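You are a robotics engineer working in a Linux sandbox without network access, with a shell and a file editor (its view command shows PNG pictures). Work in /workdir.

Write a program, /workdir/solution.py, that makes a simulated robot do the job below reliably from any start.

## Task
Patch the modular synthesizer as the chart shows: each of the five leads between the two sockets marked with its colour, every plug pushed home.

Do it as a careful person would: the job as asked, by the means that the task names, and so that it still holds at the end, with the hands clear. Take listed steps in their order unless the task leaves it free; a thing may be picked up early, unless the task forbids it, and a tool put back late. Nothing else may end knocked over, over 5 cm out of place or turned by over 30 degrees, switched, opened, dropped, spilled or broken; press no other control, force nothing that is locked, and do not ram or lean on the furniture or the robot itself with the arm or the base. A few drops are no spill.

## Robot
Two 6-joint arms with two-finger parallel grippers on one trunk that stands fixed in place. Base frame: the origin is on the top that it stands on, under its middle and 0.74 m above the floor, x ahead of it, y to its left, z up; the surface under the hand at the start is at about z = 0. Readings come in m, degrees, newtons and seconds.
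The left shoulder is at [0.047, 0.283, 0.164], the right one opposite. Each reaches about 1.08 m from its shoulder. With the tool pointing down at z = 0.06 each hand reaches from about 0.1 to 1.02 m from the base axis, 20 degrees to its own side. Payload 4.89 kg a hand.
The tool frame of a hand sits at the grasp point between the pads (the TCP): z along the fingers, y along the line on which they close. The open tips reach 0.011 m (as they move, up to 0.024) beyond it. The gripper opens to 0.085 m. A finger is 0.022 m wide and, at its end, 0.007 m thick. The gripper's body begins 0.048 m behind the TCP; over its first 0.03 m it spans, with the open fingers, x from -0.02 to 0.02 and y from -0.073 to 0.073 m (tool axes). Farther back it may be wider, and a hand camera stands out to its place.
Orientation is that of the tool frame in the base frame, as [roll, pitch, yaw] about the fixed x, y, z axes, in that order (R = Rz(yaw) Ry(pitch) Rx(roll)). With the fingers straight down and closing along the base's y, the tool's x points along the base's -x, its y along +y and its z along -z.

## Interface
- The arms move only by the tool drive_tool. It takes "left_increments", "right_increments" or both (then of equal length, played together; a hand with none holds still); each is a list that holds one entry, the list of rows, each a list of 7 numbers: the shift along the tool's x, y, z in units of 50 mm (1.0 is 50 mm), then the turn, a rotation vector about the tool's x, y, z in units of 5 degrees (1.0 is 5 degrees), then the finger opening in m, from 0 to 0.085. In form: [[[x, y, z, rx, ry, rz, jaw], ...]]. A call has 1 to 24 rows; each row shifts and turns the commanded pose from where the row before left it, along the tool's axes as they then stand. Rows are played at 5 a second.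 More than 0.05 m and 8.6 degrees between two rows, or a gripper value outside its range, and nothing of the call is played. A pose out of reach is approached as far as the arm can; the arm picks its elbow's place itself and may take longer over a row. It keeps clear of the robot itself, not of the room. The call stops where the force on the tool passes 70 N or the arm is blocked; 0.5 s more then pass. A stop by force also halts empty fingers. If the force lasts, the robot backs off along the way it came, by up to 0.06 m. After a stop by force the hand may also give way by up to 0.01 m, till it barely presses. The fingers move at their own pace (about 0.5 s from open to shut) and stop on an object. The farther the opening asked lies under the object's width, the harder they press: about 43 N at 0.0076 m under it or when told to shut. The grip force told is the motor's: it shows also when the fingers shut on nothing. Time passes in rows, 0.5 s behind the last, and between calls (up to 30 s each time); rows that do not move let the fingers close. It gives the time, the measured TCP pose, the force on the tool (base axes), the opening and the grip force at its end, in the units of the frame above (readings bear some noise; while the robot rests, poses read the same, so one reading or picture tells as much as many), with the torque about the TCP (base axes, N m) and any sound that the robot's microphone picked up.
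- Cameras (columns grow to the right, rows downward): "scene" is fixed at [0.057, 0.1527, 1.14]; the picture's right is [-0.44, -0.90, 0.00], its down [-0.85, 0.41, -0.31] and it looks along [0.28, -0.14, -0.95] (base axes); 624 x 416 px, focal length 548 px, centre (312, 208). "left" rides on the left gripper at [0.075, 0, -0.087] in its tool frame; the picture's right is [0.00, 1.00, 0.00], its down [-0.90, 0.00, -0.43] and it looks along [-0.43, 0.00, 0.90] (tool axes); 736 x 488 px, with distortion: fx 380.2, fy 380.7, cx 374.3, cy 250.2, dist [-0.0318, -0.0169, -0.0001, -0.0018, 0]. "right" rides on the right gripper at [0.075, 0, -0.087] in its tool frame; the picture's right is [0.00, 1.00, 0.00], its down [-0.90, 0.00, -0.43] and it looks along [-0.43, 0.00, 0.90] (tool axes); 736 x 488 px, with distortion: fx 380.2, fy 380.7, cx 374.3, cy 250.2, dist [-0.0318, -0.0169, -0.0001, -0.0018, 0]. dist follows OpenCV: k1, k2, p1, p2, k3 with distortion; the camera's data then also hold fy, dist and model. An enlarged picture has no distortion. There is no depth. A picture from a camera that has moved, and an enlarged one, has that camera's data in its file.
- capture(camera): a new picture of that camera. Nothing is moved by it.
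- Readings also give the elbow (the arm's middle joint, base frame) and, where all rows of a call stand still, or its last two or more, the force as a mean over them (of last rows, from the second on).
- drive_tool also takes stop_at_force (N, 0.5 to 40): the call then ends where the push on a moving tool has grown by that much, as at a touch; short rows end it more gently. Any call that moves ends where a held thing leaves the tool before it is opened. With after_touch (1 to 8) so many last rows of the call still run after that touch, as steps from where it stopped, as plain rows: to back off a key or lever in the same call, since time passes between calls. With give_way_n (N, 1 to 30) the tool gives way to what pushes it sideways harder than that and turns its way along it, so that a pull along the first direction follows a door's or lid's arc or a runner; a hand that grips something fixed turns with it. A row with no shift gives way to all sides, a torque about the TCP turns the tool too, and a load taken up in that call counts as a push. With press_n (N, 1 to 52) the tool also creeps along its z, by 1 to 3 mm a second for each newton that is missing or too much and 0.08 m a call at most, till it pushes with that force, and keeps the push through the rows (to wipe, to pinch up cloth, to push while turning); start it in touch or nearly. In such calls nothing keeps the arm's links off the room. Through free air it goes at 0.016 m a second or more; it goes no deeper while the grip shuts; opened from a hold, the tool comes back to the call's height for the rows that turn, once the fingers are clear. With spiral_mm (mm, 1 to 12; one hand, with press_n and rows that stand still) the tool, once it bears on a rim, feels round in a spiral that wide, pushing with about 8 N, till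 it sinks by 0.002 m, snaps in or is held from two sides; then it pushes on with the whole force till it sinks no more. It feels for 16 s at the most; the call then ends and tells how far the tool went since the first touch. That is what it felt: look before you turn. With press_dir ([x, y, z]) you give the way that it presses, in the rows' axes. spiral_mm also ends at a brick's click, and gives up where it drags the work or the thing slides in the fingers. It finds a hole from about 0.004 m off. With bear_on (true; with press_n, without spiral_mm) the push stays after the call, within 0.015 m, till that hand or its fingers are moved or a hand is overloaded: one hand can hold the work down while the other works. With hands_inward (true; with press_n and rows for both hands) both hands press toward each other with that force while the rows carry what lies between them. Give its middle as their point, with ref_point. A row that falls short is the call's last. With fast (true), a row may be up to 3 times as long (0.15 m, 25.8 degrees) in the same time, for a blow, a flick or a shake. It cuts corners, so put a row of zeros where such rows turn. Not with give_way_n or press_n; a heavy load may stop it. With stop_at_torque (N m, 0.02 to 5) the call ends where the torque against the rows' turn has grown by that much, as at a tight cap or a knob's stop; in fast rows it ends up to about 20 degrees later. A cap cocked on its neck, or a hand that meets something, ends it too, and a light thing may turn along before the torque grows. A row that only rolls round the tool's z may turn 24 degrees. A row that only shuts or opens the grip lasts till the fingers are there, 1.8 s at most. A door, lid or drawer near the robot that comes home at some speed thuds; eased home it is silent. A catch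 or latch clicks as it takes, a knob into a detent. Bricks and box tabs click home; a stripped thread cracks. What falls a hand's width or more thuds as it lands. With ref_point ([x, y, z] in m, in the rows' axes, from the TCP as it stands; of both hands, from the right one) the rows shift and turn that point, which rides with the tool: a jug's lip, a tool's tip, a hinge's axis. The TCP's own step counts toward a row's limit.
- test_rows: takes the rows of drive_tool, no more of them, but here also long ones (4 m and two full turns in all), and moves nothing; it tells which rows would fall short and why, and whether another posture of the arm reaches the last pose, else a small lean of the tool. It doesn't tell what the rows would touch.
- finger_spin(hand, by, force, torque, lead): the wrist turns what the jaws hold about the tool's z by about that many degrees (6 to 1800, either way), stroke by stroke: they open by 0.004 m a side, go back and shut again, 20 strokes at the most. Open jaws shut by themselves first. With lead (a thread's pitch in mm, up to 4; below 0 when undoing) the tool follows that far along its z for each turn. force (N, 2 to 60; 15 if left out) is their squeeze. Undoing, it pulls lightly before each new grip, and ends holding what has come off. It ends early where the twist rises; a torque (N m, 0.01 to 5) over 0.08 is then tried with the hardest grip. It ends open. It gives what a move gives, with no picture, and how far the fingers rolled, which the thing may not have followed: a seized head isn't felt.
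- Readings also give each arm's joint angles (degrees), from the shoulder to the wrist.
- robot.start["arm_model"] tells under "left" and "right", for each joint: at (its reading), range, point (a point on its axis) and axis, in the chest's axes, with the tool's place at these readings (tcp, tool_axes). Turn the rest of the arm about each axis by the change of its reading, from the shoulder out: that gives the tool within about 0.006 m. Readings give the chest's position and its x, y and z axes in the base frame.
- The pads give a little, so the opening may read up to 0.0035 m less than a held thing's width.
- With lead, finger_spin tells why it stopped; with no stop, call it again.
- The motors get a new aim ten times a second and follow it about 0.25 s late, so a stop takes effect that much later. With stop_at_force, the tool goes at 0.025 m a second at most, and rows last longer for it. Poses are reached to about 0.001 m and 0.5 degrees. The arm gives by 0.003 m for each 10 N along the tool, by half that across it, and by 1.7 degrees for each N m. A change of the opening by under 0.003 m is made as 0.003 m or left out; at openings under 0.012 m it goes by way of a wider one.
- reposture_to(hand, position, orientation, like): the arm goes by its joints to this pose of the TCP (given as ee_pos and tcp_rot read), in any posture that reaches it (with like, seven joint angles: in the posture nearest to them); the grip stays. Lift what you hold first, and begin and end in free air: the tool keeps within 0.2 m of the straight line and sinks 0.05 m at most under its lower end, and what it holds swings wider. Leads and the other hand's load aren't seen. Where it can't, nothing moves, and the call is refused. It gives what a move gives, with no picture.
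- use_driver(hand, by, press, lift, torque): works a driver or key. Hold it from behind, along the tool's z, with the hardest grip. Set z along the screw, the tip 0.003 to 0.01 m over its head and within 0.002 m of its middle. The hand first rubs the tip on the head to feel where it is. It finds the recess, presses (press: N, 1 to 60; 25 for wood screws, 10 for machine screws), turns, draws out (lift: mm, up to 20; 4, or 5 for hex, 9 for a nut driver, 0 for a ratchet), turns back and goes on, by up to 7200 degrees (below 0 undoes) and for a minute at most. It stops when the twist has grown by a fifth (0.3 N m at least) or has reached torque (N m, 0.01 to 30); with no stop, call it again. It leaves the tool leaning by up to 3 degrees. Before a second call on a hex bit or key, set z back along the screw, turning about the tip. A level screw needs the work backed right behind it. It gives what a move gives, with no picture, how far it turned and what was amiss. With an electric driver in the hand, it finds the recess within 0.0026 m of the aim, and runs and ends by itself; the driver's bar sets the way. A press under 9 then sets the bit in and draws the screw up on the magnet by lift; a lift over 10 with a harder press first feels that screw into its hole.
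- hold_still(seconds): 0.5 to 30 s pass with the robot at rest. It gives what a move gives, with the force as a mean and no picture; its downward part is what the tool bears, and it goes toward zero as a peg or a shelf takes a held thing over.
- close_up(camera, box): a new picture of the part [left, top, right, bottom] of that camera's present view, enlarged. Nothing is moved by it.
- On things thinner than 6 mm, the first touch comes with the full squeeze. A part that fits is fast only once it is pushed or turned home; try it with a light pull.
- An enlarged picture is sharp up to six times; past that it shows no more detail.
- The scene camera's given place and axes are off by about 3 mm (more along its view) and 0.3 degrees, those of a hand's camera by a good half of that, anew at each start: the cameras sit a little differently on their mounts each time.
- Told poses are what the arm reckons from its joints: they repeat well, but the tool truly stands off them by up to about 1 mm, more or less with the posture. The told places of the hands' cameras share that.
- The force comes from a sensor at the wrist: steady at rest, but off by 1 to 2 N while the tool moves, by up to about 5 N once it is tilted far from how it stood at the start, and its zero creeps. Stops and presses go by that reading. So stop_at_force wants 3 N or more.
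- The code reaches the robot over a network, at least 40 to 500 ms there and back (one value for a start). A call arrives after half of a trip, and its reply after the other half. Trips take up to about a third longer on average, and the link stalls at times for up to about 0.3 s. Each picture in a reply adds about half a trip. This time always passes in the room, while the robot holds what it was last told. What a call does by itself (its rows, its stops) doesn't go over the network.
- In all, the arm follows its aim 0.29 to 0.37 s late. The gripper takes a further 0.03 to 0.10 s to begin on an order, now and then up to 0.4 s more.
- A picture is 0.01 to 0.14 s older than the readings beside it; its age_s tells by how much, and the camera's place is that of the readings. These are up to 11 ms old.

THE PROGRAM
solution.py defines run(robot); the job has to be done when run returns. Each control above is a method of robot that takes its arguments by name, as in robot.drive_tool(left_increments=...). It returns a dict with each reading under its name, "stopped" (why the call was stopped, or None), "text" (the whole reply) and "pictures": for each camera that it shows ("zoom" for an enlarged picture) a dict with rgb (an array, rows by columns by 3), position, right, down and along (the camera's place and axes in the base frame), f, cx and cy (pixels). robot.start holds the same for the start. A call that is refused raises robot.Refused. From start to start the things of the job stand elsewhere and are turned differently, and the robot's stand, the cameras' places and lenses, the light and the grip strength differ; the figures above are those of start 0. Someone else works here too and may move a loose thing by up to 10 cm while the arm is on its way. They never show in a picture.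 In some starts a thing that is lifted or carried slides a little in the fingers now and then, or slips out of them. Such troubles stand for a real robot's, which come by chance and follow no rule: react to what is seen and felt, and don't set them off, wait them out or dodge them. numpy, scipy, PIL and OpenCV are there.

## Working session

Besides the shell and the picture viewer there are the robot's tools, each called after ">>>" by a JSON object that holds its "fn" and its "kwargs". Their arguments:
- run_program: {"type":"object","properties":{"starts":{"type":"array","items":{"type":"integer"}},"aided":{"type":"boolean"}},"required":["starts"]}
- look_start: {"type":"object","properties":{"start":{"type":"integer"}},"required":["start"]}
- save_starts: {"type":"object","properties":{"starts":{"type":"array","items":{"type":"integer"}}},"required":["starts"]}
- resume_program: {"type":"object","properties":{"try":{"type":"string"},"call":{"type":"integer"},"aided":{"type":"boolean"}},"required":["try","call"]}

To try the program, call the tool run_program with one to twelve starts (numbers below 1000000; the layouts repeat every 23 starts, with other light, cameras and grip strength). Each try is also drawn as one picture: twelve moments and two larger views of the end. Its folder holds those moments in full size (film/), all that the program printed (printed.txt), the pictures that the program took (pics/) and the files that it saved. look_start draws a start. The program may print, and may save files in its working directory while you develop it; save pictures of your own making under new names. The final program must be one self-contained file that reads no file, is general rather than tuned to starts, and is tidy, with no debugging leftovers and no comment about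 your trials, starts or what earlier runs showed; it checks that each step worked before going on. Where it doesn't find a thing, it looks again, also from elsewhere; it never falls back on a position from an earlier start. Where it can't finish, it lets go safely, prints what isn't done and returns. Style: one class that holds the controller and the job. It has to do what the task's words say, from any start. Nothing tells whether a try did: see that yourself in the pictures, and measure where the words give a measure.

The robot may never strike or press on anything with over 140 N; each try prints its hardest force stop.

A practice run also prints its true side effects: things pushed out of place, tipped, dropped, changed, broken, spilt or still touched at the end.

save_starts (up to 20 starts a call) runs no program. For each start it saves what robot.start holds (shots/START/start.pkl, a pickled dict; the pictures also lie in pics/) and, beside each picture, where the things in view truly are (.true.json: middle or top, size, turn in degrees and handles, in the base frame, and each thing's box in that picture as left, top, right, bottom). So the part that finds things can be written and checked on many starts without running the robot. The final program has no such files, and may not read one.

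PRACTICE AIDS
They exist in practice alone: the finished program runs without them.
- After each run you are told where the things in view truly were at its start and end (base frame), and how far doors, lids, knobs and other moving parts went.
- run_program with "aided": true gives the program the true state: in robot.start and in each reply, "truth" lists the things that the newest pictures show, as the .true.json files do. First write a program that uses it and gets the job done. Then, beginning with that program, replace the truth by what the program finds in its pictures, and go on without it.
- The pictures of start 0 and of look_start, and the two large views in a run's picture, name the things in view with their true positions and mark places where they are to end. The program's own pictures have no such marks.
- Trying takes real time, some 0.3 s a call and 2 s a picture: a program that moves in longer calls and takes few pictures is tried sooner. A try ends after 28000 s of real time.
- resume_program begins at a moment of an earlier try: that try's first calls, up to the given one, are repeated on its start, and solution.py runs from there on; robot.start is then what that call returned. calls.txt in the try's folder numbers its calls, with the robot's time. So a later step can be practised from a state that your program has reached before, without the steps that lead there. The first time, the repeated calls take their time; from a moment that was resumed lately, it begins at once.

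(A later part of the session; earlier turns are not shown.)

```bash
cd /workdir && cat runs/028_start53/log.txt | cut -c1-300 | tail -50
```

```text
  11.1 home [ 95. -35. 150. 136. 154.  67.]
  12.6 fine24 4 ok [ 93. -38. 149. 129. 152.  70.] [ 93. -38. 148. 128. 153.  70.] None 
  14.1 fine24 4 ok [ 91. -40. 147. 121. 152.  73.] [ 91. -40. 147. 121. 151.  73.] None 
  15.5 fine24 4 ok [ 88. -42. 145. 115. 150.  74.] [ 88. -42. 145. 115. 150.  75.] None 
  17.0 fine24 4 ok [ 85. -43. 144. 111. 148.  75.] [ 85. -43. 144. 110. 148.  76.] None 
  18.4 fine24 4 ok [ 82. -44. 142. 106. 146.  77.] [ 82. -44. 143. 107. 146.  76.] None 
  19.9 fine24 4 ok [ 79. -45. 142. 103. 145.  76.] [ 79. -46. 141. 103. 145.  76.] None 
  25.4 back 24 ok [ 95. -35. 150. 135. 154.  68.] [ 95. -35. 150. 136. 154.  67.] None 
  26.5 fine12 2 ok [ 93. -38. 149. 128. 153.  70.] [ 93. -38. 148. 128. 153.  70.] None 
  27.5 fine12 2 ok [ 91. -40. 147. 121. 151.  73.] [ 91. -40. 147. 121. 151.  73.] None 
  28.6 fine12 2 ok [ 88. -42. 145. 115. 150.  75.] [ 88. -42. 145. 115. 150.  75.] None 
  29.7 fine12 2 ok [ 85. -43. 144. 111. 148.  75.] [ 85. -43. 144. 110. 148.  76.] None 
  30.7 fine12 2 ok [ 82. -45. 143. 106. 146.  76.] [ 82. -44. 143. 107. 146.  76.] None 
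  31.8 fine12 2 ok [ 79. -45. 141. 103. 145.  76.] [ 79. -46. 141. 103. 145.  76.] None 
  37.3 back 24 ok [ 95. -35. 150. 136. 154.  67.] [ 95. -35. 150. 136. 154.  67.] None 
  38.2 fine6 1 ok [ 93. -38. 148. 128. 152.  70.] [ 93. -38. 148. 128. 153.  70.] None 
  39.0 fine6 1 ok [ 91. -40. 147. 121. 152.  74.] [ 91. -40. 147. 121. 151.  73.] None 
  39.9 fine6 1 ok [ 88. -42. 145. 116. 150.  74.] [ 88. -42. 145. 115. 150.  75.] None 
  40.8 fine6 1 ok [ 85. -43. 144. 109. 148.  77.] [ 85. -43. 144. 110. 148.  76.] None 
  41.7 fine6 1 ok [ 82. -45. 143. 107. 146.  76.] [ 82. -44. 143. 107. 146.  76.] None 
  42.6 fine6 1 ok [ 79. -45. 142. 103. 145.  76.] [ 79. -46. 141. 103. 145.  76.] None 
  48.1 back 24 ok [ 95. -35. 150. 135. 154.  68.] [ 95. -35. 150. 136. 154.  67.] None 
  48.9 row 1 ok [ 94. -37. 149. 132. 153.  68.] [ 94. -37. 149. 131. 153.  69.] None 
  49.8 row 1 ok [ 91. -40. 146. 120. 151.  73.] [ 91. -40. 147. 120. 151.  73.] None 
  50.7 row 1 ok [ 85. -43. 144. 110. 148.  76.] [ 85. -43. 144. 110. 148.  76.] None 
  51.6 row 1 ok [ 79. -45. 141. 103. 145.  76.] [ 79. -46. 141. 103. 145.  76.] None 
  57.1 back 24 ok [ 95. -35. 150. 135. 154.  68.] [ 95. -35. 150. 136. 154.  67.] None 
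  58.6 all 4 ok [ 79. -46. 142. 104. 145.  75.] [ 79. -46. 141. 103. 145.  76.] None 
```

```bash
cd /workdir; ls; wc -l src/*.py; ls dev; ls runs | tail -30
```

```text
dev
pics
runs
shots
solution.py
src
start0
  134 src/0_head.py
   26 src/1_init.py
  128 src/2_arms.py
  224 src/3_motion.py
  388 src/4_pictures.py
  108 src/5_looking.py
  483 src/6_hands.py
  185 src/7_job.py
    3 src/9_run.py
 1679 total
base.py
bench.py
build.py
cal1.pkl
cal11.pkl
cal3.pkl
cal5.pkl
cal8.pkl
cal9.pkl
col.py
e1.py
e2.py
e3.py
e4.py
e5.py
e6.py
e7.py
e8.py
e9.py
ed.py
forces.py
geo.py
kin.py
lg.sh
lib.py
mont.py
off.py
py
resume.py
sb.sh
sol.py
sol_new.py
sol_old.py
solution_017.py
src_015
src_017
src_022
t1.py
t2.py
t3.py
trace.py
x2.py
021_start8
022_start23
022_start24
022_start25
022_start26
022_start27
022_start28
022_start29
022_start30
022_start31
022_start32
022_start33
022_start34
023_start24
024_start31
025_start46
025_start47
025_start48
025_start49
025_start50
025_start51
025_start52
025_start53
025_start54
025_start55
025_start56
025_start57
026_start53
027_start53
028_start53
```

```bash
cd /workdir; cat src/0_head.py src/1_init.py src/2_arms.py
```

```text
"""Patch a modular synthesizer as its chart shows.

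One hand lifts a plug by its pin, the other takes it over by the barrel and pushes it into its socket.
Lengths are in metres, angles in radians and forces in newtons, in the robot's base frame.
"""
import itertools
from types import SimpleNamespace as Record

import cv2
import numpy as np
from scipy.ndimage import gaussian_filter1d, map_coordinates
from scipy.optimize import least_squares
from scipy.spatial.distance import cdist
from scipy.spatial.transform import Rotation

AHEAD, LEFT, UP = np.eye(3)
HANDS = ("left", "right")
OTHER = {"left": "right", "right": "left"}
SIDE = {"left": 1, "right": -1}
HUES = {"red": 0, "yellow": 45, "green": 135, "blue": 223, "purple": 267}

# A plug, measured back from the tip of its pin, and its cable.
PIN_END, BARREL_END, PLUG_END = 0.028, 0.060, 0.072
BARREL_MIDDLE = (PIN_END + BARREL_END) / 2
PIN_RADIUS, BARREL_RADIUS = 0.0032, 0.007
CABLE_LENGTH = 0.38
EDGE_INSET = 0.5  # pixels by which shading and rounded rims draw the coloured edge in

# The synthesizer's case around its sockets, and the chart's stand.
CASE_HEIGHT, KNOB_BEHIND = 0.058, 0.041
CASE_FRONT, CASE_BACK, CASE_SIDE = 0.026, 0.085, 0.051
CHART_WIDTH, CHART_HEIGHT = 0.42, 0.265

# The gripper, in its tool frame.
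JAW_OPEN, FINGERTIP = 0.085, 0.0238
CAMERA = np.array([0.075, 0.0, -0.087])

# How a plug is held for plugging in: by the barrel, leaning so that the cable passes the palm.
BARREL_HOLD = Record(by_pin=False, tip=np.array([0.0139, 0.0, 0.0641]), axis=np.array([np.sin(0.26), 0.0, np.cos(0.26)]))
HOVER = 0.10
PUSH, SNAG = 46, 7

# Where to feel for a socket's hole: the cable tends to swing the tip of a held plug towards the camera.
PIVOT_TO_TIP = 0.05
PROBES = 0.001 * np.array([(1.3, 0), (3.3, 0), (-0.7, 0), (5.3, 0), (2.3, 1.5), (2.3, -1.5), (7.3, 0), (0.3, 1.5),
                           (0.3, -1.5), (-2.7, 0), (4.3, 1.5), (4.3, -1.5), (9.3, 0), (-4.7, 0), (6.3, 1.5), (6.3, -1.5),
                           (11.3, 0), (-1.7, 1.5), (-1.7, -1.5), (-6.7, 0), (13.3, 0)])

# Where a lead that is laid out from a socket may have its free pin: straight on, and to the side that it curls to.
LANDINGS = np.array([[0.28, 0.0], [0.24, 0.055], [0.195, 0.11]])

# The robot's own post, the gap that moves keep, and how far apart a lead's ends may be drawn.
POLE = Record(middle=0.6 * UP, axes=np.eye(3), half=np.array([0.05, 0.05, 0.6]))
POLE_BEADS = np.array([[0, 0, z, 0.05] for z in np.arange(0, 1, 0.04)])
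MARGIN = 0.012
SPAN = 0.78 * CABLE_LENGTH
LOOP_REACH = 0.9 * CABLE_LENGTH

ROUNDS = 45


def norm(vectors):
    return np.sqrt(np.sum(np.square(vectors), axis=-1))


def unit(vectors):
    return np.asarray(vectors, float) / np.maximum(norm(vectors), 1e-12)[..., None]


def cross(a, b):
    return np.array([a[1] * b[2] - a[2] * b[1], a[2] * b[0] - a[0] * b[2], a[0] * b[1] - a[1] * b[0]])


def level(vector):
    return np.asarray(vector) * [1, 1, 0]


def heading(angle):
    return np.array([np.cos(angle), np.sin(angle), 0.0])


def spin(axis, angle):
    x, y, z = axis
    skew = np.array([[0, -z, y], [z, 0, -x], [-y, x, 0]])
    return np.eye(3) + np.sin(angle) * skew + (1 - np.cos(angle)) * (skew @ skew)


def turn_about(axis, a, b):
    """The angle about the axis that leads from direction a to direction b."""
    return np.arctan2(axis @ cross(a, b), a @ b - (a @ axis) * (b @ axis))


def angle_between(a, b):
    return np.arccos(np.clip(a @ b, -1, 1))


def turn_between(axes_a, axes_b):
    return np.arccos(np.clip((np.sum(axes_a * axes_b) - 1) / 2, -1, 1))


def frame(z, towards_x):
    """Axes (as columns) with the given z, and x as near to the given direction as can be."""
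    z = unit(z)
    x = unit(towards_x - z * (z @ towards_x))
    return np.column_stack([x, cross(z, x), z])


def beads(a, b, radius, gap):
    """Spheres (x, y, z, radius) that fill a rod from a to b."""
    count = int(np.ceil(norm(np.subtract(b, a)) / gap)) + 1
    return np.column_stack([np.linspace(a, b, count), np.full(count, radius)])


def box_distance(box, points):
    excess = np.abs((points - box.middle) @ box.axes) - box.half
    return norm(np.maximum(excess, 0)) + np.minimum(excess.max(axis=-1), 0)


def box_hides(box, eye, points):
    start, step = (eye - box.middle) @ box.axes, (points - eye) @ box.axes + 1e-12
    a, b = (-box.half - start) / step, (box.half - start) / step
    enter, leave = np.minimum(a, b).max(axis=-1), np.maximum(a, b).min(axis=-1)
    return (enter < leave) & (enter < 1) & (leave > 0)


def segment_distance(a, b, points):
    share = np.clip((points - a) @ (b - a) / max((b - a) @ (b - a), 1e-12), 0, 1)
    return norm(points - a - share[..., None] * (b - a))


def point_on(plug, from_tip):
    return plug.tip - np.multiply.outer(from_tip, plug.axis)


class Patcher:
    """The controller of the two arms, and the job.

    A step that doesn't work out raises RuntimeError; the job then takes stock and tries again.
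    """

    def __init__(self, robot):
        self.robot, self.reply = robot, robot.start
        chest = np.array(robot.start["chest position"], float)
        self.arms = {hand: self.build_arm(robot.start["arm_model"][hand], chest) for hand in HANDS}
        self.jaw = {hand: JAW_OPEN for hand in HANDS}
        self.held = {hand: None for hand in HANDS}
        self.mount = {hand: np.zeros(9) for hand in HANDS}
        self.white, self.shapes = {}, {}
        self.case = self.chart = self.sockets = self.patch = None
        self.wall = np.inf
        self.bumps = np.zeros((0, 4))
        self.filled, self.trails, self.proud = {}, {}, {}
        self.curls, self.failures = dict.fromkeys(HUES, 0), dict.fromkeys(HUES, 0)
        self.loose = {colour: [] for colour in HUES}
        self.random, self.setbacks, self.trouble = np.random.default_rng(0), 0, None

    def ranked(self, options):
        """Options (cost, ...) from the cheapest on; after setbacks chance has a say, so that a retry differs."""
        return sorted(options, key=lambda option: option[0] + 0.15 * min(self.setbacks, 5) * self.random.random())

    # ------------------------------------------------------------------ the arms' geometry

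    @staticmethod
    def build_arm(model, chest):
        used = [0, 1, 3, 4, 5, 6]
        arm = Record(at=np.radians(model["at"])[used], limits=np.radians(model["range"])[used],
                     points=np.array(model["point"])[used] + chest, axes=unit(np.array(model["axis"])[used]),
                     tcp=np.array(model["tcp"]) + chest,
                     tool=Rotation.from_matrix(np.array(model["tool_axes"]).T).as_matrix())
        root, shoulder, elbow, forearm_end = arm.points[:4]
        hinge = arm.axes[1]
        arm.hand_length = (arm.tcp - arm.points[4]) @ arm.tool[:, 2]
        wrist = arm.tcp - arm.hand_length * arm.tool[:, 2]
        arm.offset = (wrist - root) @ hinge
        arm.knuckle = (wrist - forearm_end) @ arm.axes[4]
        arm.upper, arm.fore = (link - hinge * (link @ hinge) for link in (elbow - shoulder, forearm_end - elbow))
        out, bend = hinge * np.sign(arm.offset), wrist - arm.knuckle * arm.axes[4]
        base = level(root) + shoulder[2] * UP
        arm.links = [beads(base - 0.13 * UP, base + 0.02 * UP, 0.078, 0.05),
                     np.vstack([beads(base + 0.05 * out, base + 0.158 * out, 0.066, 0.04),
                                beads(base + 0.138 * out, elbow + 0.131 * out, 0.06, 0.05)]),
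                     np.vstack([beads(elbow + 0.02 * out, elbow + 0.14 * out, 0.064, 0.05),
                                beads(elbow, forearm_end, 0.05, 0.045)]),
                     beads(forearm_end - 0.02 * out, bend, 0.05, 0.04),
                     beads(bend - 0.015 * unit(wrist - bend), wrist, 0.05, 0.04)]
        return arm

    def chain(self, hand, joints):
        """How each link is turned and shifted from where the arm's model has it."""
        arm = self.arms[hand]
        turn, shift, links = np.eye(3), np.zeros(3), []
        for axis, point, angle in zip(arm.axes, arm.points, joints - arm.at):
            step = spin(axis, angle)
            shift = shift + turn @ (point - step @ point)
            turn = turn @ step
            links.append((turn, shift))
        return links

    def posture(self, hand, place, axes):
        """The arm's state for a pose of the tool, with the elbow up as it starts; None if there is none."""
        arm = self.arms[hand]
        hinge = arm.axes[1]
        wrist = place - arm.hand_length * axes[:, 2] - arm.points[0]
        reach = wrist[0] ** 2 + wrist[1] ** 2 - arm.offset ** 2
        if reach < 0.06 ** 2:
            return None
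        pan = turn_about(arm.axes[0], np.sqrt(reach) * cross(hinge, UP) + arm.offset * hinge, wrist)
        back = spin(arm.axes[0], -pan)
        tool = back @ axes
        if abs(hinge @ tool[:, 2]) > 0.93:
            return None
        knuckle = unit(cross(hinge, tool[:, 2])) * np.sign(cross(hinge, arm.tool[:, 2]) @ arm.axes[4])
        end = arm.points[0] + back @ wrist - knuckle * arm.knuckle - arm.points[1]
        end -= hinge * (end @ hinge)
        upper, fore = norm(arm.upper), norm(arm.fore)
        cosine = (end @ end - upper ** 2 - fore ** 2) / (2 * upper * fore)
        if not -0.93 < cosine < 0.96:
            return None
        elbow = np.arccos(cosine) - turn_about(hinge, arm.upper, arm.fore)
        lift = turn_about(hinge, arm.upper + spin(hinge, elbow) @ arm.fore, end)
        pitch = turn_about(hinge, arm.axes[4], knuckle)
        tool = spin(hinge, -pitch) @ tool
        yaw = turn_about(arm.axes[4], arm.tool[:, 2], tool[:, 2])
        roll = turn_about(arm.axes[5], arm.tool[:, 0], spin(arm.axes[4], -yaw) @ tool[:, 0])
        joints = arm.at + [pan, lift, elbow, (pitch - lift - elbow) * np.sign(arm.axes[3] @ hinge), yaw, roll]
        middle = arm.limits.mean(axis=1)
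        joints = (joints - middle + np.pi) % (2 * np.pi) - np.pi + middle
        if np.any(joints < arm.limits[:, 0] + 0.04) or np.any(joints > arm.limits[:, 1] - 0.04):
            return None
        return Record(hand=hand, place=np.asarray(place, float), axes=axes, joints=joints)

    def state(self, hand):
        return Record(hand=hand, place=self.reply[hand + "_ee_pos"] + self.mount[hand][6:],
                      axes=Rotation.from_euler("xyz", self.reply[hand + "_tcp_rot"], degrees=True).as_matrix(),
                      joints=np.radians(np.delete(self.reply[hand + "_joint angles"], 2)))

    def width(self, hand):
        return self.reply[hand + "_width"]

    def force(self, hand):
        return np.array(self.reply[hand + "_ft_force"], float)

    @staticmethod
    def finger_root(width):
        """Where a finger is hinged to its linkage at an opening: y and z in the tool frame."""
        y = 0.0075 + width / 2
        return y, np.sqrt(0.0575 ** 2 - (y - 0.0132) ** 2) - 0.0776

    def finger_boxes(self, hand):
        state, width = self.state(hand), self.width(hand)
        y, z = self.finger_root(width)
        parts = [((0, sign * (width / 2 + 0.0045), z + 0.026), (0.011, 0.004, 0.019)) for sign in (1, -1)]
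        parts += [((0, sign * (y + 0.008), z + 0.004), (0.014, 0.012, 0.016)) for sign in (1, -1)]
        parts += [((0, sign * (y / 2 + 0.036), z / 2 - 0.037), (0.016, 0.034 - y / 2, 0.03)) for sign in (1, -1)]
        parts += [((0, 0, -0.16), (0.036, 0.04, 0.09))]
        return [Record(middle=state.place + state.axes @ middle, axes=state.axes, half=np.array(half))
                for middle, half in parts]

    def hand_spheres(self, width):
        """Spheres that fill a hand with its camera, in the tool frame."""
        width = round(width, 3)
        if width not in self.shapes:
            y, z = self.finger_root(width)
            crank = 0.8 * (1 - width / JAW_OPEN) - 0.13
            knuckle = np.array([0, 0.0306 + 0.0318 * np.cos(crank), 0.0318 * np.sin(crank) - 0.0836])
            parts = [beads((0, y + 0.013, z - 0.005), knuckle, 0.015, 0.018)]
            for x in (-1, 1):
                pad = (0.0065 * x, width / 2 + 0.004)
                parts += [beads((*pad, z + 0.040), (*pad, z + 0.010), 0.0045, 0.008),
                          beads((0.0105 * x, width / 2, z + 0.044), (0.0105 * x, width / 2 + 0.007, z + 0.044), 0, 1),
                          beads((0.004 * x, y + 0.002, z + 0.014), (0.004 * x, y + 0.006, z), 0.010, 0.02),
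                          beads((0.011 * x, y, z - 0.002), (0.011 * x, 0.013, -0.07), 0.009, 0.02)]
            finger = np.vstack(parts)
            self.shapes[width] = np.vstack([finger, finger * [1, -1, 1, 1],
                                            beads((0, 0, -0.098), (0, 0, -0.262), 0.046, 0.033),
                                            beads(CAMERA + [0.003, 0, -0.008], (0.05, 0, -0.125), 0.024, 0.025),
                                            beads((-0.042, 0, -0.09), (-0.042, 0, -0.115), 0.024, 0.025)])
        return self.shapes[width]

    def spheres(self, state, width=None):
        """An arm as spheres in the room: those of its links, and those of its hand."""
        if not hasattr(state, "links"):
            state.links = [np.column_stack([link[:, :3] @ turn.T + shift, link[:, 3]])
                           for link, (turn, shift) in zip(self.arms[state.hand].links,
                                                          self.chain(state.hand, state.joints))]
        shape = self.hand_spheres(self.width(state.hand) if width is None else width)
        return state.links, np.column_stack([shape[:, :3] @ state.axes.T + state.place, shape[:, 3]])
```

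```bash
cd /workdir; cat src/3_motion.py
```

```text
    # ------------------------------------------------------------------ clearance

    def room_gap(self, spheres, roomy=False, skip=None):
        """The least gap between spheres and the room; if roomy, the space of the cables over the panel counts too."""
        points = spheres[:, :3]
        boxes = [box for box in (POLE, self.case, self.chart) if box]
        if roomy and self.filled:
            boxes.append(Record(middle=self.case.middle, axes=self.case.axes, half=self.case.half + [0, 0, 0.075]))
        gaps = [points[:, 2], self.wall - points[:, 0]] + [box_distance(box, points) for box in boxes]
        standing = [beads(self.sockets[index], self.sockets[index] + 0.045 * UP, 0.009, 0.009)
                    for index in self.filled if index != skip]
        return min((np.min(gaps, axis=0) - spheres[:, 3]).min(), self.gap(spheres, np.vstack([self.bumps] + standing)))

    @staticmethod
    def gap(a, b):
        return (cdist(a[:, :3], b[:, :3]) - a[:, 3:] - b[:, 3]).min() if len(a) and len(b) else np.inf

    def clearance(self, states, others=None, widths=None, roomy=False, skip=None):
        """The least gap of the arms in these states to the room, to themselves and to the other arm."""
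        everyone = {hand: self.state(hand) for hand in HANDS if hand not in states} | (others or {}) | states
        bodies = {hand: self.spheres(state, (widths or {}).get(hand)) for hand, state in everyone.items()}
        (links_a, palm_a), (links_b, palm_b) = bodies.values()
        least = min(self.gap(palm_a, palm_b), self.gap(np.vstack([*links_a, palm_a]), np.vstack(links_b)) - 0.02,
                    self.gap(np.vstack(links_a), palm_b) - 0.02)
        for hand, state in states.items():
            links, palm = bodies[hand]
            if roomy and self.held[hand]:
                plug = self.plug_in(state)
                palm = np.vstack([palm, beads(plug.tip, point_on(plug, PLUG_END), BARREL_RADIUS, 0.02)])
            least = min(least, self.room_gap(np.vstack([*links[2:], palm]), roomy, skip),
                        self.gap(palm, np.vstack(links[:2])), self.gap(palm[palm[:, 3] < 0.04], links[2]),
                        self.gap(np.vstack(links[3:]), np.vstack(links[:2])), self.gap(links[1], POLE_BEADS))
        return least

    def plug_in(self, state):
        """Where the plug that a hand holds is, with the hand in this state."""
        hold = self.held[state.hand]
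        return Record(tip=state.place + state.axes @ hold.tip, axis=state.axes @ hold.axis)

    def span(self, states):
        """How far apart the ends of the lead in hand are, where both are fast."""
        holders = [hand for hand in HANDS if self.held[hand]]
        ends = [point_on(self.plug_in(states.get(hand) or self.state(hand)), PLUG_END) for hand in holders]
        ends += [self.sockets[index] + (PLUG_END - PIN_END) * UP for index, colour in self.filled.items()
                 if holders and colour == self.held[holders[0]].colour]
        return norm(ends[0] - ends[1]) if len(ends) == 2 else 0.0

    def loop_depth(self, spheres):
        """How deep spheres are within the reach of the finished leads' loops."""
        loops = [self.sockets[self.patch[colour]] + (PLUG_END - PIN_END) * UP
                 for colour in set(self.filled.values()) if not self.missing(colour)]
        return np.max([(LOOP_REACH - cdist(spheres[:, :3], ends).sum(axis=1)) / 2 + spheres[:, 3] for ends in loops],
                      initial=0)

    def may_catch(self, states):
        return any((self.held[hand] and self.filled) or self.loop_depth(self.spheres(state)[1]) > 0
                   for hand, state in states.items())

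    def exposure(self, way):
        """How much a way sweeps the hands sideways through the loops."""
        return sum(self.loop_depth(self.spheres(b[hand])[1])
                   * (norm(level(b[hand].place - a[hand].place)) + 0.08 * turn_between(a[hand].axes, b[hand].axes))
                   for a, b in zip(way, way[1:]) for hand in a)

    # ------------------------------------------------------------------ motion

    def turning(self, start, goal):
        """The tool's axes on the way between two states, by the share of the way; big turns follow the joints."""
        if np.abs(goal.joints - start.joints).max() < 1.0:
            vector = Rotation.from_matrix(start.axes.T @ goal.axes).as_rotvec()
            return lambda share: start.axes @ spin(unit(vector), share * norm(vector))
        tool = self.arms[start.hand].tool
        return lambda share: self.chain(start.hand, start.joints + share * (goal.joints - start.joints))[-1][0] @ tool

    def leg(self, starts, goals, step=0.04):
        """The states, row by row, of a straight move that eases in and out; None if an arm can't follow it."""
        turnings = {hand: self.turning(starts[hand], goal) for hand, goal in goals.items()}
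        rows = 0.0
        for hand, goal in goals.items():
            samples = [turnings[hand](share) for share in np.linspace(0, 1, 7)]
            turn = 6 * max(turn_between(a, b) for a, b in zip(samples, samples[1:]))
            rows = max(rows, norm(goal.place - starts[hand].place) / step, turn / np.radians(7.5))
        count = int(np.ceil(rows)) + 2
        speeds = np.minimum(1, np.minimum(np.arange(count) + 0.5, count - np.arange(count) - 0.5) / 2)
        way, last = [], starts
        for share in np.cumsum(speeds)[:-1] / speeds.sum():
            way.append({hand: self.posture(hand, starts[hand].place + share * (goal.place - starts[hand].place),
                                           turnings[hand](share)) for hand, goal in goals.items()})
            if not all(way[-1].values()):
                return None
        for states in way + [goals]:
            if any(np.abs(states[hand].joints - last[hand].joints).max() > 0.6 for hand in goals):
                return None
            last = states
        return way + [goals]

    def route(self, goals, widths=None, detours=25):
        """Legs that lead to the goals clear of everything and without straining the lead; None if none is found."""
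        starts = {hand: self.state(hand) for hand in goals}
        others = {hand: self.state(hand) for hand in HANDS if hand not in goals}
        widths = {hand: max(self.width(hand), (widths or {}).get(hand, 0)) for hand in goals}
        margin = min(MARGIN, *(self.clearance(ends, others, widths, roomy=True) - 0.002 for ends in (starts, goals)))
        slack = max(SPAN, self.span(starts), self.span(goals)) + 0.005

        def raised(states, by):
            return [{hand: self.shifted(state, by * UP) for hand, state in states.items()}] if by else []

        def aside(scatter):
            share = self.random.uniform(0.2, 0.8)
            return {hand: self.posture(hand, starts[hand].place + share * (goal.place - starts[hand].place)
                                       + self.random.normal(0, scatter, 3) + scatter * UP,
                                       self.turning(starts[hand], goal)(self.random.uniform()))
                    for hand, goal in goals.items()}

        def laid(stops):
            if all(all(stop.values()) for stop in stops):
                legs = [self.leg(a, b) for a, b in zip([starts] + stops, stops + [goals])]
                if all(legs) and all(self.span(states) <= slack for way in legs for states in way):
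                    return legs
            return None

        rises = (0, 0.04, 0.09, 0.15) if self.filled else (0, 0.09)
        plans = [(up + down, laid(raised(starts, up) + raised(goals, down))) for up in rises for down in rises]
        plans = self.ranked([(rise + 300 * self.exposure(sum(legs, [starts])), legs) for rise, legs in plans if legs])
        for legs in itertools.chain((legs for _, legs in plans),
                                    (laid([aside(0.05 + 0.1 * i / detours)]) for i in range(detours))):
            if legs and all(self.clearance(states, others, widths, True) >= margin for way in legs for states in way):
                return legs
        return None

    def drive(self, rows, **options):
        """Play rows for one hand or both; tells why the call stopped, if it did."""
        self.reply = self.robot.drive_tool(**{hand + "_increments": [[[float(value) for value in row] for row in part]]
                                              for hand, part in rows.items()}, **options)
        self.log("STOP", self.reply["stopped"]) if self.reply["stopped"] else None  #D
        return self.reply["stopped"]

    def play(self, way, **options):
        rows = {}
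        for hand in way[0]:
            states = [self.state(hand)] + [states[hand] for states in way]
            rows[hand] = [[*a.axes.T @ (b.place - a.place) / 0.05,
                           *Rotation.from_matrix(a.axes.T @ b.axes).as_rotvec(degrees=True) / 5, self.jaw[hand]]
                          for a, b in zip(states, states[1:])]
        return self.drive(rows, **options)

    def off_by(self, goals):
        return max(norm(self.state(hand).place - goal.place) + 0.1 * turn_between(self.state(hand).axes, goal.axes)
                   for hand, goal in goals.items())

    def follow(self, way):
        """Go along a way, and tell whether the arm got there; where a cable may catch, go back at the first pull."""
        gone = [{hand: self.state(hand) for hand in way[0]}]
        for wary, part in itertools.groupby(way, self.may_catch):
            part = list(part)
            for rows in (part[first:first + 24] for first in range(0, len(part), 24)):
                stopped = self.play(rows, **({"stop_at_force": SNAG} if wary else {}))
                gone += rows
                if stopped:
                    self.log("SNAG", [(h, self.force(h), self.state(h).place * 1000) for h in way[0]])  #D
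                    self.scene()  #D
                    here = int(np.argmin([self.off_by(states) for states in gone]))
                    self.play(gone[max(here - 2, 0):here + 1][::-1], stop_at_force=3 * SNAG)
                    raise RuntimeError("a move met with resistance")
                if 0.004 < self.off_by(rows[-1]) < 0.015:
                    self.play(rows[-1:], stop_at_force=SNAG)
                if self.off_by(rows[-1]) > 0.008:
                    self.log("SHORT", self.off_by(rows[-1]), self.reply["text"][-300:])  #D
                    return False
        for hand, goal in way[-1].items():  #D
            self.log("  at", hand, self.state(hand).place * 1000, "err", (self.state(hand).place - goal.place) * 1000, np.degrees(turn_between(self.state(hand).axes, goal.axes)), "F", self.force(hand), "w", self.width(hand), "j", np.degrees(self.state(hand).joints).round(), "D %.0f" % (1000 * self.loop_depth(self.spheres(goal)[1])))  #D
        return True

    def travel(self, options, widths=None):
        """Go to the first option that has a route; each has its goals for one hand or both. Gives that option."""
        for option in itertools.islice(options, 12):
            legs = self.route(option.goals, widths)
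            if legs:
                self.jaw.update(widths or {})
                if all(self.follow(way) for way in legs):
                    return option
        raise RuntimeError("no free way was found")

    def glide(self, goal, step=0.025):
        """A short straight move whose way has been checked before."""
        way = goal and self.leg({goal.hand: self.state(goal.hand)}, {goal.hand: goal}, step)
        if not way or not self.follow(way):
            raise RuntimeError("a straight move is out of reach")

    def shifted(self, state, shift):
        return self.posture(state.hand, state.place + shift, state.axes)

    def nudge(self, hand, shift, step=0.004, **options):
        """Shift the commanded pose, whatever the arm has given way by; tells whether the call stopped."""
        count = int(np.clip(np.ceil(norm(shift) / step), 1, 24))
        return self.drive({hand: [[*shift @ self.state(hand).axes / 0.05 / count, 0, 0, 0, self.jaw[hand]]] * count},
                          **options)

    def set_jaw(self, hand, width):
        self.jaw[hand] = width
        self.nudge(hand, np.zeros(3))
        self.log("  jaw", hand, width, self.width(hand), self.reply[hand + "_finger_force"], self.force(hand))  #D

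    def reachable(self, hand, poses, width=None, margin=MARGIN):
        """Options for travel out of (cost, place, axes): those that are free, the cheapest and nearest first."""
        now = self.state(hand)
        states = [(cost, self.posture(hand, place, axes)) for cost, place, axes in poses]
        states = [(cost + 0.15 * np.abs(state.joints - now.joints).max()
                   + 15 * self.loop_depth(self.spheres(state, width)[1]), state) for cost, state in states if state]
        for _, state in self.ranked(states):
            if self.span({hand: state}) <= SPAN and self.clearance({hand: state}, None, {hand: width}, True) >= margin:
                yield Record(goals={hand: state})

    def parked(self, hand):
        side = SIDE[hand] * LEFT
        return self.posture(hand, 0.36 * AHEAD + 0.54 * side + 0.36 * UP, frame(-UP, -side))

    def park(self, hand):
        side, spot = SIDE[hand] * LEFT, self.parked(hand).place
        if norm(self.state(hand).place - spot) > 0.02:
            poses = [(norm(shift) * 5 + 0.2 * abs(yaw), spot + shift, frame(-UP, spin(UP, yaw) @ -side))
                     for shift in (0 * UP, 0.1 * UP, -0.1 * side) for yaw in np.radians([0, -45, 45, -90, 90])]
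            self.travel(self.reachable(hand, poses, JAW_OPEN), {hand: JAW_OPEN})
```

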